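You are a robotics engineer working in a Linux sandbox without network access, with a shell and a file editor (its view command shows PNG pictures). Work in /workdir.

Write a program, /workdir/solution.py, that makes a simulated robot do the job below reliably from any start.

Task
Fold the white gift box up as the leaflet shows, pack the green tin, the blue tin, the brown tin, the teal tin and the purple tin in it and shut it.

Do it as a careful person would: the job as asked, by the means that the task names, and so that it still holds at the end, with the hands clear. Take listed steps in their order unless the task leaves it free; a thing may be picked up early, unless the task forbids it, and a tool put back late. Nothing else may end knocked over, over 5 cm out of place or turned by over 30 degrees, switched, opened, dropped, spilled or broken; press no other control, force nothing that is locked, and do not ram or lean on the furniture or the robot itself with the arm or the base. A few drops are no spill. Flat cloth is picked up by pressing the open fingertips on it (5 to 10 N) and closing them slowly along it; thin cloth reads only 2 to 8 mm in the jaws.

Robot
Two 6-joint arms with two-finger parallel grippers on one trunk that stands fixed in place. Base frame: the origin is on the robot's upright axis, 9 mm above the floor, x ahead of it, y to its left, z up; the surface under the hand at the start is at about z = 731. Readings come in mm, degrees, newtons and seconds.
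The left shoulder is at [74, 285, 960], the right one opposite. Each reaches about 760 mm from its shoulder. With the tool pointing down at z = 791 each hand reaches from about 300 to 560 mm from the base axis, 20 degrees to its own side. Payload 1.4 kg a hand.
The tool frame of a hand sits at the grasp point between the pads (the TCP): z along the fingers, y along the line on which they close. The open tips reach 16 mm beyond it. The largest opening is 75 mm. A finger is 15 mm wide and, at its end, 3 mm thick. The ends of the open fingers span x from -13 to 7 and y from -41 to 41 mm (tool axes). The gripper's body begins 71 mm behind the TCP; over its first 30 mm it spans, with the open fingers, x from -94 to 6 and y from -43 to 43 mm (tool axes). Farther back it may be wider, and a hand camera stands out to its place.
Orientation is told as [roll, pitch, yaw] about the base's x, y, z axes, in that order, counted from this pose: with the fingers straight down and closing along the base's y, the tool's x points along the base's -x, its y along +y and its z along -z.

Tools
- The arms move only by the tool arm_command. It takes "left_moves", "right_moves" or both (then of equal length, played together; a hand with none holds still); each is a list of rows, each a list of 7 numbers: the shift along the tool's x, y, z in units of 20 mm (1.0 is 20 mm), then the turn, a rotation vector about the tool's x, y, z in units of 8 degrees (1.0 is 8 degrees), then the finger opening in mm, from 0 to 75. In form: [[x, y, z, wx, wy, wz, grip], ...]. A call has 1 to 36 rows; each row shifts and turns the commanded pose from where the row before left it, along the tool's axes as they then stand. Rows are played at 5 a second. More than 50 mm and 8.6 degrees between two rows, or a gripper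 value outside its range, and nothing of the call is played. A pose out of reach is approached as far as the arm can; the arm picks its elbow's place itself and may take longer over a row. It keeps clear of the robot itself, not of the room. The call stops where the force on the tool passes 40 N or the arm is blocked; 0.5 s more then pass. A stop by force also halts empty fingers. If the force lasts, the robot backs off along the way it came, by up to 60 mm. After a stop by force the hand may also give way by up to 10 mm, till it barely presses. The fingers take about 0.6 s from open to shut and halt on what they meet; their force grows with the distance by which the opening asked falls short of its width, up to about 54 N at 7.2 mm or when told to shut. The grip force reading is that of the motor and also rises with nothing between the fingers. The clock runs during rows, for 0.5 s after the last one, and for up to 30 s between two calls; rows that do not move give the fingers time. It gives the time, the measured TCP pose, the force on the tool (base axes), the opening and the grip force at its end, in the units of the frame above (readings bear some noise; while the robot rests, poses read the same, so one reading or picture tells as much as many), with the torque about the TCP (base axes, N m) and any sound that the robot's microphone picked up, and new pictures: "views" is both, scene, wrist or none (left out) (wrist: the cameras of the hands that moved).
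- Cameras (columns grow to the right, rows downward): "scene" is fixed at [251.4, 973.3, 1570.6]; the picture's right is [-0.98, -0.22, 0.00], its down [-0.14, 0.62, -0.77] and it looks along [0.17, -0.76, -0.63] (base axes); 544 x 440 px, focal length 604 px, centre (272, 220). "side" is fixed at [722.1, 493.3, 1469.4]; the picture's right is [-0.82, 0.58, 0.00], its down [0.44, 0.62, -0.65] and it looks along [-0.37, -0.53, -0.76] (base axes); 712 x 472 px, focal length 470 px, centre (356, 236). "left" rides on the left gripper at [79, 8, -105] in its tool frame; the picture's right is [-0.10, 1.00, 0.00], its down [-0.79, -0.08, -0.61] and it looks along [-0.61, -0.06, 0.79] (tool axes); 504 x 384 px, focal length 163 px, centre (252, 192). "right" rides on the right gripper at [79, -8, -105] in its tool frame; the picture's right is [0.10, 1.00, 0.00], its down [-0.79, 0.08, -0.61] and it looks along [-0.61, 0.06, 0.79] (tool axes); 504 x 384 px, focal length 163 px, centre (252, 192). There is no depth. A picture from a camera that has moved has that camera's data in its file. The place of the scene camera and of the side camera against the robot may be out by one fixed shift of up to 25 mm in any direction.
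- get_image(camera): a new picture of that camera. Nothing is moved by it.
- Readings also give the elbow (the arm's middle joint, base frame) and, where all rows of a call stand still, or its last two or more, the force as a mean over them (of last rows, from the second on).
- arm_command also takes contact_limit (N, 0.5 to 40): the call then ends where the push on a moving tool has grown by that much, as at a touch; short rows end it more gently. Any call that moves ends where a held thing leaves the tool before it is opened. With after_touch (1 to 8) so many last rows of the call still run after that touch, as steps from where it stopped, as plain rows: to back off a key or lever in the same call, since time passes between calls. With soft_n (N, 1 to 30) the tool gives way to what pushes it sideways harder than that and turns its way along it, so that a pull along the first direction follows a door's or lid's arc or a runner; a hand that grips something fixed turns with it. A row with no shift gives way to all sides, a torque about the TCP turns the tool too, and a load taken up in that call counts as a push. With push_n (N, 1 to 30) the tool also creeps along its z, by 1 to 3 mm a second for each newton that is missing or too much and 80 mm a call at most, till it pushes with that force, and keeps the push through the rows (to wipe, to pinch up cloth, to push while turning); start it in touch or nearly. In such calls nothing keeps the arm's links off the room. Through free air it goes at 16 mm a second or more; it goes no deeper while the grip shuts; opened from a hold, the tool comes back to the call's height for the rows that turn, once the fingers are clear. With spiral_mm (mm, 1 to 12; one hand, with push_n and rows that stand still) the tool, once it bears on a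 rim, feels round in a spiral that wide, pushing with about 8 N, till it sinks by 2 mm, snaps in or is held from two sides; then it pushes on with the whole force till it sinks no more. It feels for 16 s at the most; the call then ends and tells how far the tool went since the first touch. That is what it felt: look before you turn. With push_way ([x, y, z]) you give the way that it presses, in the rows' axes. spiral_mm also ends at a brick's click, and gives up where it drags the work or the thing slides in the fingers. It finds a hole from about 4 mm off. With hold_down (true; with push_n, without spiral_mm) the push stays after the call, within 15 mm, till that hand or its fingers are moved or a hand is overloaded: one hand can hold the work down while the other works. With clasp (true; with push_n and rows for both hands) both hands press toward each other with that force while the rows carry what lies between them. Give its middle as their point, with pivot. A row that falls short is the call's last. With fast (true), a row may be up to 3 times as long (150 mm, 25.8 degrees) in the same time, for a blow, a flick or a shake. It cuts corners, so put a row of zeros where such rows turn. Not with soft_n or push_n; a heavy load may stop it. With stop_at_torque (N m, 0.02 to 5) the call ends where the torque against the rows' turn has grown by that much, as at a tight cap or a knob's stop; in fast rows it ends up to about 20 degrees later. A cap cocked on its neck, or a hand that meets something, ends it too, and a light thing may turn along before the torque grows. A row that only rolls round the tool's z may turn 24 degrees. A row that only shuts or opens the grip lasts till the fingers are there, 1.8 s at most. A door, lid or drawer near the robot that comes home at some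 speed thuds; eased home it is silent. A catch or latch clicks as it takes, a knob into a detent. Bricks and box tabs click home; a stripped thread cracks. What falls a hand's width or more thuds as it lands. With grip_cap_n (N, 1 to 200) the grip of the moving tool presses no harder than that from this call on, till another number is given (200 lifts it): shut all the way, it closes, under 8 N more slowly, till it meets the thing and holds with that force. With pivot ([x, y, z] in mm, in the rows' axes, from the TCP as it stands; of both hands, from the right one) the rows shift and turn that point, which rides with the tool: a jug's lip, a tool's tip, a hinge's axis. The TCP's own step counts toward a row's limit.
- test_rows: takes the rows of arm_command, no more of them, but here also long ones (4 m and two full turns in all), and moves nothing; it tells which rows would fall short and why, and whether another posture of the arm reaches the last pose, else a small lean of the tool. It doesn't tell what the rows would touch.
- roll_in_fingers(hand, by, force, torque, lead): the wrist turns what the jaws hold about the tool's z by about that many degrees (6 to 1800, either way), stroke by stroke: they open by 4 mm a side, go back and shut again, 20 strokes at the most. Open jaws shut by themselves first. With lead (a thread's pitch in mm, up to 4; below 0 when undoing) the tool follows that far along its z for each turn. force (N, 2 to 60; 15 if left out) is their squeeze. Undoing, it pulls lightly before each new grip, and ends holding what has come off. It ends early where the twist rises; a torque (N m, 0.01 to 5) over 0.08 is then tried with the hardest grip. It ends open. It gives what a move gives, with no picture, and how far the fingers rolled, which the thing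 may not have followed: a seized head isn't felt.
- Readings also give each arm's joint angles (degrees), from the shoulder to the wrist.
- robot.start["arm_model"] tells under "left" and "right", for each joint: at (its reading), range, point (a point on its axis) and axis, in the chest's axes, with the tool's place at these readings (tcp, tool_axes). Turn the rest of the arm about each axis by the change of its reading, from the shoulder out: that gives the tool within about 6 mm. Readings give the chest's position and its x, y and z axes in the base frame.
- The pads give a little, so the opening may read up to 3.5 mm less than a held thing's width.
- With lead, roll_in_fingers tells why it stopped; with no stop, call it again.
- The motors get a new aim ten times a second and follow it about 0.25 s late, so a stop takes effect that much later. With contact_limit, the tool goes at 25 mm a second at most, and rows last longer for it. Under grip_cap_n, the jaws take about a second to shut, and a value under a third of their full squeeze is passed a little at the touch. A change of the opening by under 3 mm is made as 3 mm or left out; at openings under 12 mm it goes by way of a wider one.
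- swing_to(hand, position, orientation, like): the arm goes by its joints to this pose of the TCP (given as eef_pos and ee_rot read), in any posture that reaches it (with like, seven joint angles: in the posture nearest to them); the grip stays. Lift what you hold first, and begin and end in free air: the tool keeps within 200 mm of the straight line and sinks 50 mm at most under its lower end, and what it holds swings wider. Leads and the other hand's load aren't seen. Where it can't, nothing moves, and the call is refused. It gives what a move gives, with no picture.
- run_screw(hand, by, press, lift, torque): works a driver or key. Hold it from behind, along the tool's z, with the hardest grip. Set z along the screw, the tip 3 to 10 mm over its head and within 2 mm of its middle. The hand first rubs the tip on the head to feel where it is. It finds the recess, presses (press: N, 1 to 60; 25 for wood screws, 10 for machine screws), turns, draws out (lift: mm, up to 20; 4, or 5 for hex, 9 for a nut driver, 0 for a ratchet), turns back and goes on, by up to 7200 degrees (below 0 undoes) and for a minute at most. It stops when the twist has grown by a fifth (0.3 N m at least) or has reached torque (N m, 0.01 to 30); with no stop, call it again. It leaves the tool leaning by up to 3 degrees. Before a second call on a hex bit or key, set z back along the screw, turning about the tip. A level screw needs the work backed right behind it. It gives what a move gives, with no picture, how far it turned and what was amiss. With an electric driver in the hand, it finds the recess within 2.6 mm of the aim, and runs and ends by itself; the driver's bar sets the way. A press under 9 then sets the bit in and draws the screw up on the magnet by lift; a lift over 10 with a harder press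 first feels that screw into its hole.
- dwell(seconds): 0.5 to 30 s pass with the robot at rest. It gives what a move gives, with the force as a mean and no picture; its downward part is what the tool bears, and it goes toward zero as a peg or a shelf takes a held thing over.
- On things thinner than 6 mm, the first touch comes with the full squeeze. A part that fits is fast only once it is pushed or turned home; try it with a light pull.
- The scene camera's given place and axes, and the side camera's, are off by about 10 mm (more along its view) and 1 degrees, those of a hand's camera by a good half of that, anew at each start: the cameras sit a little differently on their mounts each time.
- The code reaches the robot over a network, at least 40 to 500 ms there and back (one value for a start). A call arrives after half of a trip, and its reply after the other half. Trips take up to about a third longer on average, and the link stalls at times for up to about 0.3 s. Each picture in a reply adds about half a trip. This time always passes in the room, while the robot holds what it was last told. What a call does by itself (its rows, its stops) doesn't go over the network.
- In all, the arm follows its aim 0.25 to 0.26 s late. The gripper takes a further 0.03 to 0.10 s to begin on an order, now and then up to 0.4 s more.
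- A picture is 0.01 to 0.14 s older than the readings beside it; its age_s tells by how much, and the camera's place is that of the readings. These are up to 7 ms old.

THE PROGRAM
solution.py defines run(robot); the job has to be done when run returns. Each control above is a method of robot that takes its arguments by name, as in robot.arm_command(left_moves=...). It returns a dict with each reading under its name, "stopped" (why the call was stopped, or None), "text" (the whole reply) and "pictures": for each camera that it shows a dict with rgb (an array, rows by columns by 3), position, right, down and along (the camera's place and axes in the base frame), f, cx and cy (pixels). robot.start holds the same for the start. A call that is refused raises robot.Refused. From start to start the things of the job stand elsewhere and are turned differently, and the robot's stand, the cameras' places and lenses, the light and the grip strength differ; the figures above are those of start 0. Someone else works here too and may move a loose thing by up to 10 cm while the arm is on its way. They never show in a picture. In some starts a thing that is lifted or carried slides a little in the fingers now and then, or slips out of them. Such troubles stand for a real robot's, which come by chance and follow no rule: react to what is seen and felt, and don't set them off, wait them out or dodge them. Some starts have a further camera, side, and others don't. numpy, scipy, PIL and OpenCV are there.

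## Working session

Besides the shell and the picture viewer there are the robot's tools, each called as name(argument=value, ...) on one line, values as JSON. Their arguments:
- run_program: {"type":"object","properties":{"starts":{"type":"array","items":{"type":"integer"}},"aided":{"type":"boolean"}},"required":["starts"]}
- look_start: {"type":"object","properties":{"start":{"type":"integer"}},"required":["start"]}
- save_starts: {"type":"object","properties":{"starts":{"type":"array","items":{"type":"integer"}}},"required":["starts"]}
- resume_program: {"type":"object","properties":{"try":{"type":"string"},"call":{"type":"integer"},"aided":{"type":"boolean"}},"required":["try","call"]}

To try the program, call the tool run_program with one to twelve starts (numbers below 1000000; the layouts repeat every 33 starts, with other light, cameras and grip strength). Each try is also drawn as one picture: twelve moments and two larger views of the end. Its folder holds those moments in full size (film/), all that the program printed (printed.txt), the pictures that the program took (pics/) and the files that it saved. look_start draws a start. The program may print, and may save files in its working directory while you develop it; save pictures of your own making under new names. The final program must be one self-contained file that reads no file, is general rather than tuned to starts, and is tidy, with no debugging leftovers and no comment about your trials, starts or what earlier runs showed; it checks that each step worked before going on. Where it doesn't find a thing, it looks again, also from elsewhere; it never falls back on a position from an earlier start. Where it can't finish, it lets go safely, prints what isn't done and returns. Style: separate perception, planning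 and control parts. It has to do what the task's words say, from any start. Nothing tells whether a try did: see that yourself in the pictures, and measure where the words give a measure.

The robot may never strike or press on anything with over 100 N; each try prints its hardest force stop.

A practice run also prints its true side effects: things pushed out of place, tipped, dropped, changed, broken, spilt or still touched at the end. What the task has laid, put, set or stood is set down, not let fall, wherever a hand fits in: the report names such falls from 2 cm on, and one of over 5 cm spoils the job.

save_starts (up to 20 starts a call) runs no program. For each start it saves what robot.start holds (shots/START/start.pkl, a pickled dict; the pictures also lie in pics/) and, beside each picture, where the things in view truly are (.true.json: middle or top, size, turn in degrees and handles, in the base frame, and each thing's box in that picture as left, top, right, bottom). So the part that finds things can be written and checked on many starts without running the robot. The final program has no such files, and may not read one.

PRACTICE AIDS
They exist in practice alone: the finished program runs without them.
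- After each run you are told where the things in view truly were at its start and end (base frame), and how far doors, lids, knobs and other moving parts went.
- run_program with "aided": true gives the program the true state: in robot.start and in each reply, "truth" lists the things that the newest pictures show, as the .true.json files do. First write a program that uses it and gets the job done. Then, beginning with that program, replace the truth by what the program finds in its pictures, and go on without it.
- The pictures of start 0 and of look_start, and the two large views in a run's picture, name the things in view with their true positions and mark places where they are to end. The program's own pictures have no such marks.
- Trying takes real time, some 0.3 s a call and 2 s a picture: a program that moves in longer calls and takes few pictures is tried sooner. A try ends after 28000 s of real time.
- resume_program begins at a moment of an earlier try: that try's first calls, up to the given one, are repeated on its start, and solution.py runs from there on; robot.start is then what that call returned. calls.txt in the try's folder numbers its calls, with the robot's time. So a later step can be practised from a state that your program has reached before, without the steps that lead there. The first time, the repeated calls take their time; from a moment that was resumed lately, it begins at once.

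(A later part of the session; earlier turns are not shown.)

run_program(starts=[267,270,272,273,275,279,282,285,292,295], aided=true)

```text
start 267: the program ran to its end; ended at 122 s after 56 calls; force stops 0; side effects: none; picture: runs/121_start267/film.png
truly, at the start (base frame, mm): white gift box middle [254.0, 113.0, 746.0], turned 38.0 degrees; tin middle [441.0, -297.0, 758.0], turned 128.0 degrees; white gift box inside top [253.0, 115.0, 748.0], turned 38.0 degrees; tin middle [475.0, -26.0, 758.0], turned -108.0 degrees; tin middle [657.0, 33.0, 758.0], turned 108.0 degrees; tin middle [412.0, -196.0, 758.0], turned 58.0 degrees; tin middle [626.0, -59.0, 758.0], turned 35.0 degrees; white gift box right side middle [343.0, 183.0, 746.0], turned to 0.0 degrees (shut 90.0, open 0.0); white gift box right front ear middle [417.0, 88.0, 746.0], turned to -0.0 degrees (shut 90.0, open 0.0); white gift box right back ear middle [271.0, 275.0, 746.0], turned to 0.0 degrees (shut 90.0, open 0.0); leaflet middle [523.0, 333.0, 877.0], turned -55.0 degrees; white gift box front wall middle [327.0, 20.0, 746.0], turned to -0.0 degrees (shut 90.0, open 0.0); white gift box wall top middle [342.0, 1.0, 746.0], turned to -0.0 degrees (shut 90.0, open 0.0); white gift box back wall middle [181.0, 206.0, 746.0], turned to -0.0 degrees (shut 90.0, open 0.0); white gift box left front ear middle [239.0, -51.0, 746.0], turned to -0.0 degrees (shut 90.0, open 0.0); white gift box inner wall middle [357.0, -19.0, 746.0], turned to 0.0 degrees (shut 90.0, open 0.0)
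truly, at the end (base frame, mm): white gift box middle [254.0, 113.0, 746.0], turned 38.0 degrees; tin middle [441.0, -297.0, 758.0], turned 128.0 degrees; white gift box inside top [253.0, 115.0, 748.0], turned 38.0 degrees; tin middle [475.0, -26.0, 758.0], turned -108.0 degrees; tin middle [657.0, 33.0, 758.0], turned 108.0 degrees; tin middle [412.0, -196.0, 758.0], turned 58.0 degrees; tin middle [626.0, -59.0, 758.0], turned 35.0 degrees; leaflet middle [523.0, 333.0, 877.0], turned -55.0 degrees; garage door panel middle [601.0, 572.0, 980.0], turned to -0.0 degrees (shut 0.0, open 88.0); driftwood stick middle [545.0, -340.0, 753.0], turned -59.0 degrees; white gift box right back ear middle [271.0, 275.0, 746.0], turned to 0.0 degrees (shut 90.0, open 0.0); white gift box right lid wing middle [192.0, 362.0, 746.0], turned to 0.0 degrees (shut 90.0, open 0.0); driftwood stick middle [603.0, -320.0, 753.0], turned -58.0 degrees; white gift box right side middle [343.0, 183.0, 746.0], turned to 0.0 degrees (shut 90.0, open 0.0); driftwood stick middle [639.0, -265.0, 753.0], turned -54.0 degrees; white gift box back wall middle [181.0, 206.0, 746.0], turned to -0.0 degrees (shut 90.0, open 0.0)
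truly, parts that move: white gift box right side turns from 90 (shut) to 0 (open) degrees: 0 at the start, 0 to 0 on the way, 0 at the end; white gift box right front ear turns from 90 (shut) to 0 (open) degrees: -0 at the start, -0 to -0 on the way, -0 at the end; white gift box right back ear turns from 90 (shut) to 0 (open) degrees: 0 at the start, 0 to 0 on the way, 0 at the end; white gift box front wall turns from 90 (shut) to 0 (open) degrees: -0 at the start, -0 to -0 on the way, -0 at the end; white gift box wall top turns from 90 (shut) to 0 (open) degrees: -0 at the start, -0 to -0 on the way, -0 at the end; white gift box back wall turns from 90 (shut) to 0 (open) degrees: -0 at the start, -0 to -0 on the way, -0 at the end; white gift box left front ear turns from 90 (shut) to 0 (open) degrees: -0 at the start, -0 to -0 on the way, -0 at the end; white gift box inner wall turns from 90 (shut) to 0 (open) degrees: 0 at the start, 0 to 0 on the way, 0 at the end
                                                                                                                                                                                                                                                                                                                                                                                                                                                                                                                                                                                                                                                                                                                                                                                                                                                                                                                                                                                                                                                                                                                                                                                                                                                                                                                                                                                                                                                                   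                                                                                                                                                                                                                                                                                                                                                                                                                                                                                                                                                                                                                                                                                                                                                                                                                                                                                                                                                                                                                                                                                                                               .

start 270: the program ran to its end; ended at 1898 s after 1075 calls; force stops 0; side effects: none; picture: runs/121_start270/film.png
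truly, at the start (base frame, mm): white gift box middle [488.0, 249.0, 739.0], turned 15.0 degrees; tin middle [358.0, 40.0, 750.0], turned 159.0 degrees; white gift box inside top [487.0, 251.0, 740.0], turned 15.0 degrees; tin middle [484.0, 0.0, 750.0], turned -173.0 degrees; tin middle [343.0, -88.0, 750.0], turned -152.0 degrees; tin middle [615.0, 11.0, 750.0], turned -32.0 degrees; tin middle [710.0, 64.0, 750.0], turned 148.0 degrees; white gift box left side middle [378.0, 221.0, 739.0], turned to 0.0 degrees (shut 90.0, open 0.0); white gift box left front ear middle [408.0, 104.0, 739.0], turned to -0.0 degrees (shut 90.0, open 0.0); stone tree base middle [547.0, -427.0, 867.0], turned -85.0 degrees; white gift box left back ear middle [349.0, 335.0, 739.0], turned to 0.0 degrees (shut 90.0, open 0.0); white gift box front wall middle [517.0, 134.0, 739.0], turned to -0.0 degrees (shut 90.0, open 0.0); driftwood stick middle [406.0, -244.0, 746.0], turned -88.0 degrees; driftwood stick middle [467.0, -254.0, 746.0], turned -87.0 degrees; white gift box wall top middle [524.0, 110.0, 739.0], turned to 0.0 degrees (shut 90.0, open 0.0); white gift box back wall middle [458.0, 364.0, 739.0], turned to -0.0 degrees (shut 90.0, open 0.0)
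truly, at the end (base frame, mm): white gift box inside top [390.0, 37.0, 740.0], turned 1.0 degrees; driftwood stick middle [406.0, -244.0, 746.0], turned -88.0 degrees; driftwood stick middle [467.0, -254.0, 746.0], turned -87.0 degrees; stone tree base middle [547.0, -427.0, 867.0], turned -85.0 degrees; driftwood stick middle [525.0, -224.0, 746.0], turned -83.0 degrees; new spool middle [396.0, 754.0, 757.0], turned -175.0 degrees; drag knob middle [296.0, 745.0, 747.0], turned -85.0 degrees; driftwood stick middle [587.0, -253.0, 746.0], turned -91.0 degrees; white gift box wall top middle [391.0, -58.0, 782.0], turned to 82.4 degrees (shut 90.0, open 0.0); leaflet middle [722.0, 412.0, 870.0], turned -84.0 degrees; white gift box front wall middle [391.0, -61.0, 760.0], turned to 89.4 degrees (shut 90.0, open 0.0); corroded spool middle [525.0, 765.0, 757.0], turned -175.0 degrees; white gift box inner wall middle [391.0, -54.0, 762.0], turned to 96.6 degrees (shut 90.0, open 0.0); white gift box lid flap middle [391.0, -49.0, 758.0], turned to 84.8 degrees (shut 90.0, open 0.0); white gift box back wall middle [388.0, 133.0, 760.0], turned to 87.2 degrees (shut 90.0, open 0.0); driftwood stick middle [645.0, -228.0, 746.0], turned -84.0 degrees
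truly, parts that move: white gift box left side turns from 90 (shut) to 0 (open) degrees: 0 at the start, -0.1 to 138.6 on the way, 89.7 at the end; white gift box left front ear turns from 90 (shut) to 0 (open) degrees: -0 at the start, -1 to 141.6 on the way, 89.5 at the end; white gift box left back ear turns from 90 (shut) to 0 (open) degrees: 0 at the start, -8.9 to 144 on the way, 89.3 at the end; white gift box front wall turns from 90 (shut) to 0 (open) degrees: -0 at the start, -0 to 90.7 on the way, 89.4 at the end; white gift box wall top turns from 90 (shut) to 0 (open) degrees: 0 at the start, 0 to 116.8 on the way, 82.4 at the end; white gift box back wall turns from 90 (shut) to 0 (open) degrees: -0 at the start, -0 to 90.6 on the way, 87.2 at the end; white gift box lid turns from 90 (shut) to 0 (open) degrees: 0 at the start, -1.7 to 94.9 on the way, 94.9 at the end; white gift box left lid wing turns from 90 (shut) to 0 (open) degrees: 0 at the start, 0 to 150.7 on the way, 89.7 at the end
                                                                                                                                                                                                                                                                                                                                                                                                                                                                                                                                                                                                                                                                                                                                                                                                                                                                                                                                                                                                                                                                                                                                                                                                                                                                                                                                                                                                                                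                                                                                                                                                                                                                                                                                                                                                                                                                                                                                                                                                                                                                                                                                                                                                                                                                                                                                                                                                                                                                                                                                                                                                                  .

start 272: the program ran to its end; ended at 1979 s after 1136 calls; force stops 0; side effects: none; picture: runs/121_start272/film.png
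truly, at the start (base frame, mm): white gift box middle [515.0, -77.0, 740.0], turned -19.0 degrees; tin middle [321.0, -196.0, 752.0], turned 57.0 degrees; white gift box inside top [515.0, -75.0, 742.0], turned -19.0 degrees; tin middle [435.0, -387.0, 752.0], turned 164.0 degrees; tin middle [563.0, -368.0, 752.0], turned -37.0 degrees; tin middle [713.0, -382.0, 752.0], turned 149.0 degrees; tin middle [772.0, -270.0, 752.0], turned 76.0 degrees; white gift box left side middle [407.0, -41.0, 740.0], turned to 0.0 degrees (shut 90.0, open 0.0); white gift box left back ear middle [445.0, 71.0, 740.0], turned to 0.0 degrees (shut 90.0, open 0.0); white gift box left front ear middle [369.0, -155.0, 740.0], turned to 0.0 degrees (shut 90.0, open 0.0); white gift box inner wall middle [461.0, -236.0, 740.0], turned to 0.0 degrees (shut 90.0, open 0.0); driftwood stick middle [370.0, -518.0, 747.0], turned -100.0 degrees; white gift box wall top middle [469.0, -212.0, 740.0], turned to 0.0 degrees (shut 90.0, open 0.0); white gift box left lid wing middle [491.0, 178.0, 740.0], turned to 0.0 degrees (shut 90.0, open 0.0); white gift box back wall middle [552.0, 35.0, 740.0], turned to -0.0 degrees (shut 90.0, open 0.0); white gift box front wall middle [477.0, -189.0, 740.0], turned to -0.0 degrees (shut 90.0, open 0.0)
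truly, at the end (base frame, mm): white gift box middle [393.0, -82.0, 740.0], turned -10.0 degrees; tin middle [337.0, -114.0, 755.0], turned 47.0 degrees; white gift box inside top [393.0, -80.0, 742.0], turned -10.0 degrees; tin middle [357.0, -21.0, 755.0], turned 158.0 degrees; tin middle [395.0, -77.0, 755.0], turned -46.0 degrees; tin middle [446.0, -38.0, 755.0], turned 179.0 degrees; tin middle [429.0, -131.0, 755.0], turned 147.0 degrees; drag knob middle [464.0, 472.0, 748.0], turned -97.0 degrees; driftwood stick middle [370.0, -518.0, 747.0], turned -100.0 degrees; white gift box wall top middle [377.0, -174.0, 783.0], turned to 90.0 degrees (shut 90.0, open 0.0); white gift box lid flap middle [424.0, 100.0, 949.0], turned to 78.8 degrees (shut 90.0, open 0.0); white gift box front wall middle [376.0, -177.0, 762.0], turned to 89.3 degrees (shut 90.0, open 0.0); new spool middle [563.0, 460.0, 759.0], turned 173.0 degrees; white gift box inner wall middle [377.0, -170.0, 762.0], turned to 89.1 degrees (shut 90.0, open 0.0); driftwood stick middle [427.0, -540.0, 747.0], turned -99.0 degrees; white gift box left lid wing middle [328.0, 81.0, 864.0], turned to 73.8 degrees (shut 90.0, open 0.0)
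truly, parts that move: white gift box left side turns from 90 (shut) to 0 (open) degrees: 0 at the start, 0 to 137.3 on the way, 89 at the end; white gift box left back ear turns from 90 (shut) to 0 (open) degrees: 0 at the start, -6.1 to 136.4 on the way, 87.3 at the end; white gift box left front ear turns from 90 (shut) to 0 (open) degrees: 0 at the start, -1.2 to 138.7 on the way, 89.5 at the end; white gift box inner wall turns from 90 (shut) to 0 (open) degrees: 0 at the start, 0 to 109.1 on the way, 89.1 at the end; white gift box wall top turns from 90 (shut) to 0 (open) degrees: 0 at the start, -0.1 to 116.7 on the way, 90 at the end; white gift box left lid wing turns from 90 (shut) to 0 (open) degrees: 0 at the start, 0 to 137.1 on the way, 73.8 at the end; white gift box back wall turns from 90 (shut) to 0 (open) degrees: -0 at the start, -0 to 90.6 on the way, 64.4 at the end; white gift box front wall turns from 90 (shut) to 0 (open) degrees: -0 at the start, -0.1 to 90.7 on the way, 89.3 at the end
                                                                                                                                                                                                                                                                                                                                                                                                                                                                                                                                                                                                                                                                                                                                                                                                                                                                                                                                                                                                                                                                                                                                                                                                                                                                                                                                                                                                                          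                                                                                                                                                                                                                                                                                                                                                                                                                                                                                                                                                                                                                                                                                                                                                                                                                                                                                                                                                                                                                                                                                                                                                                        .

start 273: the program ran to its end; ended at 1751 s after 987 calls; force stops 0; side effects: none; picture: runs/121_start273/film.png
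truly, at the start (base frame, mm): white gift box middle [447.0, 174.0, 743.0], turned -11.0 degrees; tin middle [331.0, -97.0, 754.0], turned -47.0 degrees; white gift box inside top [447.0, 175.0, 744.0], turned -11.0 degrees; tin middle [488.0, -83.0, 754.0], turned -175.0 degrees; tin middle [561.0, -165.0, 754.0], turned -83.0 degrees; tin middle [692.0, -84.0, 754.0], turned -128.0 degrees; tin middle [702.0, 26.0, 754.0], turned 39.0 degrees; white gift box left front ear middle [312.0, 78.0, 743.0], turned to 0.0 degrees (shut 90.0, open 0.0); white gift box left side middle [336.0, 196.0, 743.0], turned to 0.0 degrees (shut 90.0, open 0.0); white gift box front wall middle [423.0, 58.0, 743.0], turned to -0.0 degrees (shut 90.0, open 0.0); white gift box wall top middle [418.0, 33.0, 743.0], turned to 0.0 degrees (shut 90.0, open 0.0); white gift box inner wall middle [414.0, 9.0, 743.0], turned to 0.0 degrees (shut 90.0, open 0.0); white gift box left back ear middle [359.0, 311.0, 743.0], turned to 0.0 degrees (shut 90.0, open 0.0); white gift box back wall middle [470.0, 290.0, 743.0], turned to -0.0 degrees (shut 90.0, open 0.0); driftwood stick middle [359.0, -305.0, 750.0], turned -94.0 degrees; white gift box right front ear middle [534.0, 33.0, 743.0], turned to 0.0 degrees (shut 90.0, open 0.0)
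truly, at the end (base frame, mm): driftwood stick middle [359.0, -305.0, 750.0], turned -94.0 degrees; driftwood stick middle [418.0, -320.0, 750.0], turned -93.0 degrees; driftwood stick middle [479.0, -296.0, 750.0], turned -89.0 degrees; stone tree base middle [482.0, -501.0, 871.0], turned -91.0 degrees; driftwood stick middle [538.0, -331.0, 750.0], turned -97.0 degrees; white gift box back wall middle [407.0, 117.0, 765.0], turned to 88.2 degrees (shut 90.0, open 0.0); driftwood stick middle [598.0, -312.0, 750.0], turned -90.0 degrees; white gift box wall top middle [409.0, -74.0, 786.0], turned to 81.6 degrees (shut 90.0, open 0.0); white gift box lid middle [408.0, 26.0, 783.0], turned to 93.9 degrees (shut 90.0, open 0.0); white gift box front wall middle [409.0, -77.0, 765.0], turned to 89.4 degrees (shut 90.0, open 0.0); white gift box left lid wing middle [322.0, 22.0, 766.0], turned to 92.0 degrees (shut 90.0, open 0.0); white gift box inner wall middle [409.0, -70.0, 766.0], turned to 97.3 degrees (shut 90.0, open 0.0); white gift box left side middle [316.0, 18.0, 765.0], turned to 89.4 degrees (shut 90.0, open 0.0); leaflet middle [724.0, 309.0, 874.0], turned -91.0 degrees; driftwood stick middle [530.0, -656.0, 750.0], turned -86.0 degrees; white gift box right side middle [500.0, 21.0, 765.0], turned to 89.4 degrees (shut 90.0, open 0.0)
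truly, parts that move: white gift box left front ear turns from 90 (shut) to 0 (open) degrees: 0 at the start, -7.3 to 137.8 on the way, 89.5 at the end; white gift box left side turns from 90 (shut) to 0 (open) degrees: 0 at the start, 0 to 137.9 on the way, 89.4 at the end; white gift box front wall turns from 90 (shut) to 0 (open) degrees: -0 at the start, -0 to 90.7 on the way, 89.4 at the end; white gift box wall top turns from 90 (shut) to 0 (open) degrees: 0 at the start, -0.1 to 117.9 on the way, 81.6 at the end; white gift box inner wall turns from 90 (shut) to 0 (open) degrees: 0 at the start, 0 to 106.3 on the way, 97.3 at the end; white gift box left back ear turns from 90 (shut) to 0 (open) degrees: 0 at the start, -7.3 to 138.1 on the way, 89.4 at the end; white gift box back wall turns from 90 (shut) to 0 (open) degrees: -0 at the start, -0 to 90.6 on the way, 88.2 at the end; white gift box right front ear turns from 90 (shut) to 0 (open) degrees: 0 at the start, -1 to 138.7 on the way, 89.5 at the end
                                                                                                                                                                                                                                                                                                                                                                                                                                                                                                                                                                                                                                                                                                                                                                                                                                                                                                                                                                                                                                                                                                                                                                                                                                                                                                                                                                                                                     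                                                                                                                                                                                                                                                                                                                                                                                                                                                                                                                                                                                                                                                                                                                                                                                                                                                                                                                                                                                                                                                                                                                                                                             .

start 275: the program ran to its end; ended at 2498 s after 1205 calls; force stops 0; side effects: none; picture: runs/121_start275/film.png
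truly, at the start (base frame, mm): white gift box middle [278.0, 198.0, 748.0], turned 47.0 degrees; tin middle [305.0, -89.0, 760.0], turned -174.0 degrees; white gift box inside top [277.0, 199.0, 750.0], turned 47.0 degrees; tin middle [494.0, -30.0, 760.0], turned 133.0 degrees; tin middle [715.0, 22.0, 760.0], turned -4.0 degrees; tin middle [669.0, 128.0, 760.0], turned -41.0 degrees; tin middle [566.0, 89.0, 760.0], turned 160.0 degrees; white gift box front wall middle [365.0, 118.0, 748.0], turned to -0.0 degrees (shut 90.0, open 0.0); white gift box right side middle [354.0, 281.0, 748.0], turned to 0.0 degrees (shut 90.0, open 0.0); white gift box right front ear middle [443.0, 200.0, 748.0], turned to -0.0 degrees (shut 90.0, open 0.0); white gift box wall top middle [383.0, 101.0, 748.0], turned to 0.0 degrees (shut 90.0, open 0.0); white gift box inner wall middle [401.0, 85.0, 748.0], turned to 0.0 degrees (shut 90.0, open 0.0); white gift box left side middle [201.0, 115.0, 748.0], turned to 0.0 degrees (shut 90.0, open 0.0); white gift box back wall middle [191.0, 278.0, 748.0], turned to -0.0 degrees (shut 90.0, open 0.0); white gift box left front ear middle [290.0, 33.0, 748.0], turned to 0.0 degrees (shut 90.0, open 0.0); white gift box right back ear middle [268.0, 361.0, 748.0], turned to 0.0 degrees (shut 90.0, open 0.0)
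truly, at the end (base frame, mm): white gift box inside top [399.0, 18.0, 750.0], turned 5.0 degrees; leaflet middle [527.0, 378.0, 879.0], turned -56.0 degrees; driftwood stick middle [477.0, -256.0, 755.0], turned -63.0 degrees; driftwood stick middle [536.0, -239.0, 755.0], turned -62.0 degrees; garage door panel middle [594.0, 651.0, 982.0], turned to -0.0 degrees (shut 0.0, open 88.0); white gift box wall top middle [408.0, -76.0, 792.0], turned to 81.9 degrees (shut 90.0, open 0.0); white gift box front wall middle [409.0, -80.0, 770.0], turned to 89.4 degrees (shut 90.0, open 0.0); white gift box inner wall middle [408.0, -73.0, 771.0], turned to 97.0 degrees (shut 90.0, open 0.0); white gift box back wall middle [390.0, 114.0, 770.0], turned to 88.1 degrees (shut 90.0, open 0.0); white gift box lid flap middle [407.0, -68.0, 767.0], turned to 85.9 degrees (shut 90.0, open 0.0); driftwood stick middle [587.0, -176.0, 755.0], turned -64.0 degrees; corroded spool middle [154.0, 708.0, 767.0], turned -150.0 degrees; stone tree base middle [682.0, -362.0, 876.0], turned -60.0 degrees; new spool middle [42.0, 642.0, 767.0], turned -150.0 degrees; driftwood stick middle [645.0, -187.0, 755.0], turned -66.0 degrees; white gift box left side middle [308.0, 8.0, 770.0], turned to 89.4 degrees (shut 90.0, open 0.0)
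truly, parts that move: white gift box front wall turns from 90 (shut) to 0 (open) degrees: -0 at the start, -0.9 to 90.8 on the way, 89.4 at the end; white gift box right side turns from 90 (shut) to 0 (open) degrees: 0 at the start, 0 to 137.5 on the way, 89.4 at the end; white gift box right front ear turns from 90 (shut) to 0 (open) degrees: -0 at the start, -6.6 to 139.9 on the way, 89.5 at the end; white gift box wall top turns from 90 (shut) to 0 (open) degrees: 0 at the start, 0 to 122.8 on the way, 81.9 at the end; white gift box inner wall turns from 90 (shut) to 0 (open) degrees: 0 at the start, 0 to 108.7 on the way, 97 at the end; white gift box left side turns from 90 (shut) to 0 (open) degrees: 0 at the start, 0 to 139.4 on the way, 89.4 at the end; white gift box back wall turns from 90 (shut) to 0 (open) degrees: -0 at the start, -1.5 to 90.6 on the way, 88.1 at the end; white gift box left front ear turns from 90 (shut) to 0 (open) degrees: 0 at the start, -10.6 to 141.8 on the way, 89.5 at the end
                                                                                                                                                                                                                                                                                                                                                                                                                                                                                                                                                                                                                                                                                                                                                                                                                                                                                                                                                                                                                                                                                                                                                                                                                                                                                                                                                                                                                        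                                                                                                                                                                                                                                                                                                                                                                                                                                                                                                                                                                                                                                                                                                                                                                                                                                                                                                                                                                                                                                                                                                                                                                          .

start 279: the program ran to its end; ended at 2199 s after 1212 calls; force stops 0; side effects: none; picture: runs/121_start279/film.png
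truly, at the start (base frame, mm): white gift box middle [464.0, 189.0, 745.0], turned 3.0 degrees; tin middle [369.0, -190.0, 757.0], turned -50.0 degrees; white gift box inside top [463.0, 191.0, 747.0], turned 3.0 degrees; tin middle [488.0, -169.0, 757.0], turned 14.0 degrees; tin middle [726.0, -231.0, 757.0], turned -73.0 degrees; tin middle [514.0, -67.0, 757.0], turned 177.0 degrees; tin middle [660.0, -47.0, 757.0], turned 119.0 degrees; driftwood stick middle [399.0, -368.0, 752.0], turned -88.0 degrees; white gift box left front ear middle [357.0, 64.0, 745.0], turned to -0.0 degrees (shut 90.0, open 0.0); white gift box left side middle [351.0, 184.0, 745.0], turned to 0.0 degrees (shut 90.0, open 0.0); driftwood stick middle [459.0, -378.0, 752.0], turned -87.0 degrees; white gift box inner wall middle [472.0, 22.0, 745.0], turned to 0.0 degrees (shut 90.0, open 0.0); driftwood stick middle [517.0, -348.0, 752.0], turned -83.0 degrees; white gift box wall top middle [471.0, 46.0, 745.0], turned to 0.0 degrees (shut 90.0, open 0.0); white gift box front wall middle [469.0, 71.0, 745.0], turned to -0.0 degrees (shut 90.0, open 0.0); white gift box left back ear middle [345.0, 301.0, 745.0], turned to 0.0 degrees (shut 90.0, open 0.0)
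truly, at the end (base frame, mm): white gift box inside top [410.0, 50.0, 747.0], turned 5.0 degrees; drag knob middle [288.0, 621.0, 753.0], turned -85.0 degrees; driftwood stick middle [399.0, -368.0, 752.0], turned -88.0 degrees; driftwood stick middle [459.0, -378.0, 752.0], turned -87.0 degrees; driftwood stick middle [517.0, -348.0, 752.0], turned -83.0 degrees; new spool middle [435.0, 616.0, 764.0], turned -165.0 degrees; driftwood stick middle [580.0, -378.0, 752.0], turned -91.0 degrees; stone tree base middle [540.0, -552.0, 874.0], turned -85.0 degrees; corroded spool middle [517.0, 641.0, 764.0], turned -175.0 degrees; driftwood stick middle [638.0, -353.0, 752.0], turned -84.0 degrees; white gift box wall top middle [418.0, -45.0, 789.0], turned to 80.9 degrees (shut 90.0, open 0.0); white gift box front wall middle [418.0, -48.0, 767.0], turned to 89.4 degrees (shut 90.0, open 0.0); white gift box inner wall middle [417.0, -41.0, 768.0], turned to 98.1 degrees (shut 90.0, open 0.0)
truly, parts that move: white gift box left front ear turns from 90 (shut) to 0 (open) degrees: -0 at the start, -0.4 to 138.1 on the way, 89.5 at the end; white gift box left side turns from 90 (shut) to 0 (open) degrees: 0 at the start, 0 to 130.4 on the way, 89.5 at the end; white gift box inner wall turns from 90 (shut) to 0 (open) degrees: 0 at the start, 0 to 110.3 on the way, 98.1 at the end; white gift box wall top turns from 90 (shut) to 0 (open) degrees: 0 at the start, -0.1 to 123.1 on the way, 80.9 at the end; white gift box front wall turns from 90 (shut) to 0 (open) degrees: -0 at the start, -0.2 to 90.7 on the way, 89.4 at the end; white gift box left back ear turns from 90 (shut) to 0 (open) degrees: 0 at the start, -1.2 to 137.6 on the way, 89.3 at the end; white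 gift box lid turns from 90 (shut) to 0 (open) degrees: 0 at the start, -1.6 to 94.6 on the way, 94.6 at the end; white gift box left lid wing turns from 90 (shut) to 0 (open) degrees: 0 at the start, 0 to 155.3 on the way, 92.3 at the end
                                                                                                                                                                                                                                                                                                                                                                                                                                                                                                                                                                                                                                                                                                                                                                                                                                                                                                                                                                                                                                                                                                                                                                                                                                                                                                                                                                                                                                                                                                                                                                                                                                                                                                                                                                                                                                                                                                                                                                                                                                                                                                                                                                                                                                                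                                                                                                                                                                                                                                                                                                                                                  .

start 282: the program ran to its end; ended at 2325 s after 1210 calls; force stops 0; side effects: none; picture: runs/121_start282/film.png
truly, at the start (base frame, mm): white gift box middle [395.0, 252.0, 737.0], turned 4.0 degrees; tin middle [391.0, 9.0, 748.0], turned 126.0 degrees; white gift box inside top [395.0, 254.0, 738.0], turned 4.0 degrees; tin middle [486.0, -40.0, 748.0], turned 103.0 degrees; tin middle [583.0, 112.0, 748.0], turned -144.0 degrees; tin middle [629.0, 29.0, 748.0], turned -104.0 degrees; tin middle [697.0, 105.0, 748.0], turned -129.0 degrees; white gift box left front ear middle [290.0, 125.0, 737.0], turned to 0.0 degrees (shut 90.0, open 0.0); white gift box left side middle [282.0, 245.0, 737.0], turned to 0.0 degrees (shut 90.0, open 0.0); white gift box front wall middle [403.0, 134.0, 737.0], turned to -0.0 degrees (shut 90.0, open 0.0); white gift box wall top middle [405.0, 109.0, 737.0], turned to 0.0 degrees (shut 90.0, open 0.0); white gift box inner wall middle [406.0, 85.0, 737.0], turned to 0.0 degrees (shut 90.0, open 0.0); white gift box left back ear middle [275.0, 362.0, 737.0], turned to 0.0 degrees (shut 90.0, open 0.0); white gift box back wall middle [388.0, 370.0, 737.0], turned to -0.0 degrees (shut 90.0, open 0.0); white gift box right front ear middle [516.0, 139.0, 737.0], turned to 0.0 degrees (shut 90.0, open 0.0); white gift box right side middle [508.0, 259.0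, 737.0], turned to 0.0 degrees (shut 90.0, open 0.0)
truly, at the end (base frame, mm): white gift box inside top [408.0, 83.0, 738.0], turned 6.0 degrees; white gift box back wall middle [398.0, 178.0, 758.0], turned to 87.3 degrees (shut 90.0, open 0.0); white gift box lid middle [408.0, 88.0, 776.0], turned to 94.7 degrees (shut 90.0, open 0.0); driftwood stick middle [488.0, -229.0, 744.0], turned -79.0 degrees; white gift box left lid wing middle [322.0, 76.0, 760.0], turned to 91.5 degrees (shut 90.0, open 0.0); white gift box left side middle [317.0, 71.0, 758.0], turned to 89.5 degrees (shut 90.0, open 0.0); driftwood stick middle [549.0, -228.0, 744.0], turned -78.0 degrees; white gift box right side middle [500.0, 92.0, 758.0], turned to 89.5 degrees (shut 90.0, open 0.0); leaflet middle [691.0, 391.0, 868.0], turned -70.0 degrees; white gift box wall top middle [419.0, -11.0, 780.0], turned to 81.2 degrees (shut 90.0, open 0.0); stone tree base middle [657.0, -387.0, 865.0], turned -76.0 degrees; white gift box inner wall middle [418.0, -8.0, 760.0], turned to 97.7 degrees (shut 90.0, open 0.0); driftwood stick middle [602.0, -189.0, 744.0], turned -74.0 degrees; white gift box front wall middle [419.0, -15.0, 758.0], turned to 89.4 degrees (shut 90.0, open 0.0)
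truly, parts that move: white gift box left front ear turns from 90 (shut) to 0 (open) degrees: 0 at the start, -22.2 to 143 on the way, 89.6 at the end; white gift box left side turns from 90 (shut) to 0 (open) degrees: 0 at the start, 0 to 143.9 on the way, 89.5 at the end; white gift box front wall turns from 90 (shut) to 0 (open) degrees: -0 at the start, -0 to 91 on the way, 89.4 at the end; white gift box wall top turns from 90 (shut) to 0 (open) degrees: 0 at the start, -0.1 to 112.8 on the way, 81.2 at the end; white gift box inner wall turns from 90 (shut) to 0 (open) degrees: 0 at the start, 0 to 107.8 on the way, 97.7 at the end; white gift box left back ear turns from 90 (shut) to 0 (open) degrees: 0 at the start, -22.2 to 136.3 on the way, 89.3 at the end; white gift box back wall turns from 90 (shut) to 0 (open) degrees: -0 at the start, -0.1 to 90.6 on the way, 87.3 at the end; white gift box right front ear turns from 90 (shut) to 0 (open) degrees: 0 at the start, -5.3 to 137.5 on the way, 89.5 at the end
                                                                                                                                                                                                                                                                                                                                                                                                                                                                                                                                                                                                                                                                                                                                                                                                                                                                                                                                                                                                                                                                                                                                                                                                                                                                                                                                                                                                                   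                                                                                                                                                                                                                                                                                                                                                                                                                                                                                                                                                                                                                                                                                                                                                                                                                                                                                                                                                                                                                                                                                                                                                                               .

start 285: the program ran to its end; ended at 1550 s after 915 calls; force stops 0; side effects: none; picture: runs/121_start285/film.png
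truly, at the start (base frame, mm): white gift box middle [487.0, -22.0, 748.0], turned -10.0 degrees; tin middle [285.0, -341.0, 759.0], turned 8.0 degrees; white gift box inside top [488.0, -20.0, 749.0], turned -10.0 degrees; tin middle [584.0, -299.0, 759.0], turned -34.0 degrees; tin middle [329.0, -237.0, 759.0], turned -134.0 degrees; tin middle [434.0, -313.0, 759.0], turned 79.0 degrees; tin middle [689.0, -346.0, 759.0], turned 173.0 degrees; white gift box left side middle [376.0, -2.0, 748.0], turned to 0.0 degrees (shut 90.0, open 0.0); white gift box left front ear middle [355.0, -120.0, 748.0], turned to -0.0 degrees (shut 90.0, open 0.0); driftwood stick middle [297.0, -488.0, 755.0], turned -105.0 degrees; white gift box left back ear middle [397.0, 114.0, 748.0], turned to 0.0 degrees (shut 90.0, open 0.0); driftwood stick middle [352.0, -515.0, 755.0], turned -104.0 degrees; driftwood stick middle [416.0, -504.0, 755.0], turned -100.0 degrees; white gift box front wall middle [467.0, -138.0, 748.0], turned to -0.0 degrees (shut 90.0, open 0.0); white gift box inner wall middle [458.0, -187.0, 748.0], turned to 0.0 degrees (shut 90.0, open 0.0); white gift box wall top middle [462.0, -163.0, 748.0], turned to 0.0 degrees (shut 90.0, open 0.0)
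truly, at the end (base frame, mm): white gift box inside top [402.0, 19.0, 749.0], turned 1.0 degrees; driftwood stick middle [297.0, -488.0, 755.0], turned -105.0 degrees; driftwood stick middle [352.0, -515.0, 755.0], turned -104.0 degrees; driftwood stick middle [416.0, -504.0, 755.0], turned -100.0 degrees; drag knob middle [487.0, 489.0, 756.0], turned -102.0 degrees; driftwood stick middle [467.0, -551.0, 755.0], turned -108.0 degrees; new spool middle [584.0, 468.0, 766.0], turned 168.0 degrees; driftwood stick middle [530.0, -544.0, 755.0], turned -101.0 degrees; white gift box wall top middle [404.0, -76.0, 792.0], turned to 79.6 degrees (shut 90.0, open 0.0); white gift box back wall middle [400.0, 115.0, 770.0], turned to 87.6 degrees (shut 90.0, open 0.0); white gift box front wall middle [405.0, -80.0, 770.0], turned to 89.4 degrees (shut 90.0, open 0.0); white gift box inner wall middle [404.0, -73.0, 771.0], turned to 99.3 degrees (shut 90.0, open 0.0); stone tree base middle [377.0, -705.0, 876.0], turned -102.0 degrees; white gift box lid middle [402.0, 24.0, 788.0], turned to 94.4 degrees (shut 90.0, open 0.0)
truly, parts that move: white gift box left side turns from 90 (shut) to 0 (open) degrees: 0 at the start, 0 to 136.5 on the way, 89.5 at the end; white gift box left front ear turns from 90 (shut) to 0 (open) degrees: -0 at the start, -4.3 to 134.7 on the way, 89.5 at the end; white gift box left back ear turns from 90 (shut) to 0 (open) degrees: 0 at the start, -4.3 to 140.1 on the way, 89.4 at the end; white gift box front wall turns from 90 (shut) to 0 (open) degrees: -0 at the start, -0 to 90.8 on the way, 89.4 at the end; white gift box inner wall turns from 90 (shut) to 0 (open) degrees: 0 at the start, -0.1 to 104.5 on the way, 99.3 at the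 end; white gift box wall top turns from 90 (shut) to 0 (open) degrees: 0 at the start, 0 to 119.3 on the way, 79.6 at the end; white gift box lid turns from 90 (shut) to 0 (open) degrees: 0 at the start, -0.1 to 94.4 on the way, 94.4 at the end; white gift box back wall turns from 90 (shut) to 0 (open) degrees: -0 at the start, -0.2 to 90.6 on the way, 87.6 at the end
                                                                                                                                                                                                                                                                                                                                                                                                                                                                                                                                                                                                                                                                                                                                                                                                                                                                                                                                                                                                                                                                                                                                                                                                                                                                                                                                                                                                                                                                                                                                                                                                                                                                                                                                                                                                                                                                                                                                                                                                                                                                                                            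                                                                                                                                                                                                                                                                                                                                                                                                                                                                                      .

start 292: the program ran to its end; ended at 1845 s after 1001 calls; force stops 0; side effects: none; picture: runs/121_start292/film.png
truly, at the start (base frame, mm): white gift box middle [487.0, 117.0, 742.0], turned -6.0 degrees; tin middle [359.0, -109.0, 754.0], turned -150.0 degrees; white gift box inside top [487.0, 119.0, 744.0], turned -6.0 degrees; tin middle [483.0, -131.0, 754.0], turned 100.0 degrees; tin middle [332.0, -198.0, 754.0], turned -98.0 degrees; tin middle [641.0, -176.0, 754.0], turned 180.0 degrees; tin middle [730.0, -72.0, 754.0], turned -63.0 degrees; driftwood stick middle [386.0, -317.0, 749.0], turned -99.0 degrees; driftwood stick middle [443.0, -338.0, 749.0], turned -98.0 degrees; white gift box left front ear middle [361.0, 10.0, 742.0], turned to 0.0 degrees (shut 90.0, open 0.0); white gift box left side middle [374.0, 129.0, 742.0], turned to 0.0 degrees (shut 90.0, open 0.0); driftwood stick middle [506.0, -319.0, 749.0], turned -94.0 degrees; white gift box inner wall middle [468.0, -50.0, 742.0], turned to 0.0 degrees (shut 90.0, open 0.0); white gift box wall top middle [471.0, -25.0, 742.0], turned to 0.0 degrees (shut 90.0, open 0.0); white gift box front wall middle [474.0, -1.0, 742.0], turned to -0.0 degrees (shut 90.0, open 0.0); white gift box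 left back ear middle [387.0, 246.0, 742.0], turned to 0.0 degrees (shut 90.0, open 0.0)
truly, at the end (base frame, mm): driftwood stick middle [386.0, -317.0, 749.0], turned -99.0 degrees; driftwood stick middle [443.0, -338.0, 749.0], turned -98.0 degrees; white gift box back wall middle [405.0, 128.0, 764.0], turned to 88.1 degrees (shut 90.0, open 0.0); driftwood stick middle [506.0, -319.0, 749.0], turned -94.0 degrees; stone tree base middle [491.0, -523.0, 870.0], turned -96.0 degrees; driftwood stick middle [562.0, -360.0, 749.0], turned -102.0 degrees; white gift box lid middle [407.0, 37.0, 782.0], turned to 94.0 degrees (shut 90.0, open 0.0); white gift box left lid wing middle [321.0, 33.0, 765.0], turned to 91.7 degrees (shut 90.0, open 0.0); white gift box wall top middle [409.0, -63.0, 786.0], turned to 80.8 degrees (shut 90.0, open 0.0); white gift box left side middle [316.0, 28.0, 764.0], turned to 89.4 degrees (shut 90.0, open 0.0); white gift box right side middle [499.0, 32.0, 764.0], turned to 89.4 degrees (shut 90.0, open 0.0); driftwood stick middle [624.0, -346.0, 749.0], turned -95.0 degrees; white gift box front wall middle [409.0, -66.0, 764.0], turned to 89.4 degrees (shut 90.0, open 0.0); white gift box inner wall middle [409.0, -59.0, 765.0], turned to 98.2 degrees (shut 90.0, open 0.0); drag knob middle [458.0, 676.0, 750.0], turned -96.0 degrees; new spool middle [558.0, 666.0, 761.0], turned 174.0 degrees
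truly, parts that move: white gift box left front ear turns from 90 (shut) to 0 (open) degrees: 0 at the start, -5.4 to 139.1 on the way, 89.5 at the end; white gift box left side turns from 90 (shut) to 0 (open) degrees: 0 at the start, -0.1 to 137 on the way, 89.4 at the end; white gift box inner wall turns from 90 (shut) to 0 (open) degrees: 0 at the start, -1 to 109.5 on the way, 98.2 at the end; white gift box wall top turns from 90 (shut) to 0 (open) degrees: 0 at the start, -1.5 to 113.1 on the way, 80.8 at the end; white gift box front wall turns from 90 (shut) to 0 (open) degrees: -0 at the start, -0 to 90.8 on the way, 89.4 at the end; white gift box left back ear turns from 90 (shut) to 0 (open) degrees: 0 at the start, -5.4 to 135.4 on the way, 89.4 at the end; white gift box lid turns from 90 (shut) to 0 (open) degrees: 0 at the start, -0.1 to 94 on the way, 94 at the end; white gift box back wall turns from 90 (shut) to 0 (open) degrees: -0 at the start, -1.7 to 90.6 on the way, 88.1 at the end
                                                                                                                                                                                                                                                                                                                                                                                                                                                                                                                                                                                                                                                                                                                                                                                                                                                                                                                                                                                                                                                                                                                                                                                                                                                                                                                                                                                                                                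                                                                                                                                                                                                                                                                                                                                                                                                                                                                                                                                                                                                                                                                                                                                                                                                                                                                                                                                                                                                                                                                                                                                                                  .

start 295: the program ran to its end; ended at 1817 s after 998 calls; force stops 0; side effects: none; picture: runs/121_start295/film.png
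truly, at the start (base frame, mm): white gift box middle [416.0, 241.0, 744.0], turned 38.0 degrees; tin middle [428.0, -57.0, 755.0], turned 12.0 degrees; white gift box inside top [415.0, 243.0, 745.0], turned 38.0 degrees; tin middle [328.0, -68.0, 755.0], turned 100.0 degrees; tin middle [664.0, 49.0, 755.0], turned 164.0 degrees; tin middle [335.0, 24.0, 755.0], turned 119.0 degrees; tin middle [675.0, 181.0, 755.0], turned 81.0 degrees; white gift box left back ear middle [254.0, 264.0, 744.0], turned to 0.0 degrees (shut 90.0, open 0.0); white gift box left side middle [327.0, 171.0, 744.0], turned to 0.0 degrees (shut 90.0, open 0.0); white gift box back wall middle [342.0, 334.0, 744.0], turned to -0.0 degrees (shut 90.0, open 0.0); white gift box left lid wing middle [189.0, 361.0, 744.0], turned to 0.0 degrees (shut 90.0, open 0.0); white gift box left front ear middle [401.0, 77.0, 744.0], turned to 0.0 degrees (shut 90.0, open 0.0); white gift box lid middle [272.0, 423.0, 744.0], turned to 0.0 degrees (shut 90.0, open 0.0); white gift box front wall middle [489.0, 148.0, 744.0], turned to -0.0 degrees (shut 90.0, open 0.0); driftwood stick middle [419.0, -216.0, 751.0], turned -80.0 degrees; white gift box right back ear middle [432.0, 404.0, 744.0], turned to 0.0 degrees (shut 90.0, open 0.0)
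truly, at the end (base frame, mm): white gift box inside top [413.0, 21.0, 745.0], turned 1.0 degrees; driftwood stick middle [419.0, -216.0, 751.0], turned -80.0 degrees; leaflet middle [638.0, 474.0, 875.0], turned -75.0 degrees; driftwood stick middle [480.0, -217.0, 751.0], turned -79.0 degrees; white gift box back wall middle [410.0, 117.0, 766.0], turned to 87.2 degrees (shut 90.0, open 0.0); stone tree base middle [584.0, -378.0, 872.0], turned -77.0 degrees; white gift box wall top middle [415.0, -74.0, 788.0], turned to 81.0 degrees (shut 90.0, open 0.0); white gift box front wall middle [415.0, -78.0, 766.0], turned to 89.4 degrees (shut 90.0, open 0.0); white gift box inner wall middle [415.0, -71.0, 767.0], turned to 97.9 degrees (shut 90.0, open 0.0); driftwood stick middle [533.0, -180.0, 751.0], turned -75.0 degrees; white gift box lid flap middle [415.0, -66.0, 763.0], turned to 84.8 degrees (shut 90.0, open 0.0); new spool middle [266.0, 770.0, 762.0], turned -167.0 degrees; white gift box lid middle [412.0, 26.0, 784.0], turned to 94.8 degrees (shut 90.0, open 0.0); white gift box left lid wing middle [326.0, 22.0, 767.0], turned to 92.0 degrees (shut 90.0, open 0.0)
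truly, parts that move: white gift box left back ear turns from 90 (shut) to 0 (open) degrees: 0 at the start, -1 to 142.9 on the way, 89.3 at the end; white gift box left side turns from 90 (shut) to 0 (open) degrees: 0 at the start, 0 to 136.4 on the way, 89.5 at the end; white gift box back wall turns from 90 (shut) to 0 (open) degrees: -0 at the start, -0.1 to 90.6 on the way, 87.2 at the end; white gift box left lid wing turns from 90 (shut) to 0 (open) degrees: 0 at the start, 0 to 155.4 on the way, 92 at the end; white gift box left front ear turns from 90 (shut) to 0 (open) degrees: 0 at the start, -4.2 to 138.6 on the way, 89.5 at the end; white gift box lid turns from 90 (shut) to 0 (open) degrees: 0 at the start, 0 to 94.9 on the way, 94.8 at the end; white gift box front wall turns from 90 (shut) to 0 (open) degrees: -0 at the start, -0 to 90.8 on the way, 89.4 at the end; white gift box right back ear turns from 90 (shut) to 0 (open) degrees: 0 at the start, -7.4 to 141.1 on the way, 89.3 at the end
                                                                                                                                                                                                                                                                                                                                                                                                                                                                                                                                                                                                                                                                                                                                                                                                                                                                                                                                                                                                                                                                                                                                                                                                                                                                                                                                                                                                                            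                                                                                                                                                                                                                                                                                                                                                                                                                                                                                                                                                                                                                                                                                                                                                                                                                                                                                                                                                                                                                                                                                                                                                                      .
```

```bash
cd /workdir && cut -c1-400 runs/121_start267/printed.txt | head -40; echo; python3 sm.py 121_start272 14 | fold -w 220 | head -60
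```

```text
  survey #22 box[255 115 739 39] err[1 2 -6 1]
  tins bl[479 -21]e7 te[419 -193]e7 gr[449 -296]e8 pu[630 -52]e8 br[660 41]e8
0 loosening side+ #22
loosening side+: there is no better place for the box
  check #32 box[255 115 738 39] err[1 2 -7 1] side+=1/0 side-=1/0
loosening side+: there is no better place for the box
  check #36 box[254 115 738 39] err[0 2 -7 1] side+=1/0 side-=1/0
loosening side+: there is no better place for the box
  check #40 box[254 115 738 39] err[0 2 -7 1] side+=1/0 side-=1/0
loosening side+: there is no better place for the box
  check #44 box[254 115 738 39] err[0 2 -7 1] side+=1/0 side-=1/0
loosening side+: there is no better place for the box
  check #48 box[254 115 738 39] err[0 2 -7 1] side+=1/0 side-=1/0
loosening side+: there is no better place for the box
  check #52 box[254 115 738 39] err[0 2 -7 1] side+=1/0 side-=1/0
loosening side+: there is no better place for the box
  check #56 box[254 114 738 39] err[-0 1 -7 1] side+=1/0 side-=1/0
Not done from loosening side+ on: the fold doesn't hold
END 324s 436M cpu 84s calls 56 views 40 every row is in reach
                                                                                                                                                                                                                                                                                                                                                                                                                

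== 121_start272  14 15#542 G[434 -10 41] (back48/42 lid2/9 wing+94) | 16 17#637 G[420 31 1] (back29 lid12 flap77) | 18#689 <the purple tin isn't where it should be> () | 19#852 <something is in the way> (be-80/87 back52/
65 lid14/22) <something is in the way> (back39/65 lid29/22) <something is in the way> (back51/65 lid14/22 wing-85/76) G[416 85 -4] <something is in the way> (lid20) G[397 -63 -9] <something is in the way> (back44/65 lid2
3/28) <something is in the way> (fe+97/90) <something is in the way> () <the fold doesn't hold> END 2093s 460M cpu 267  | 
```

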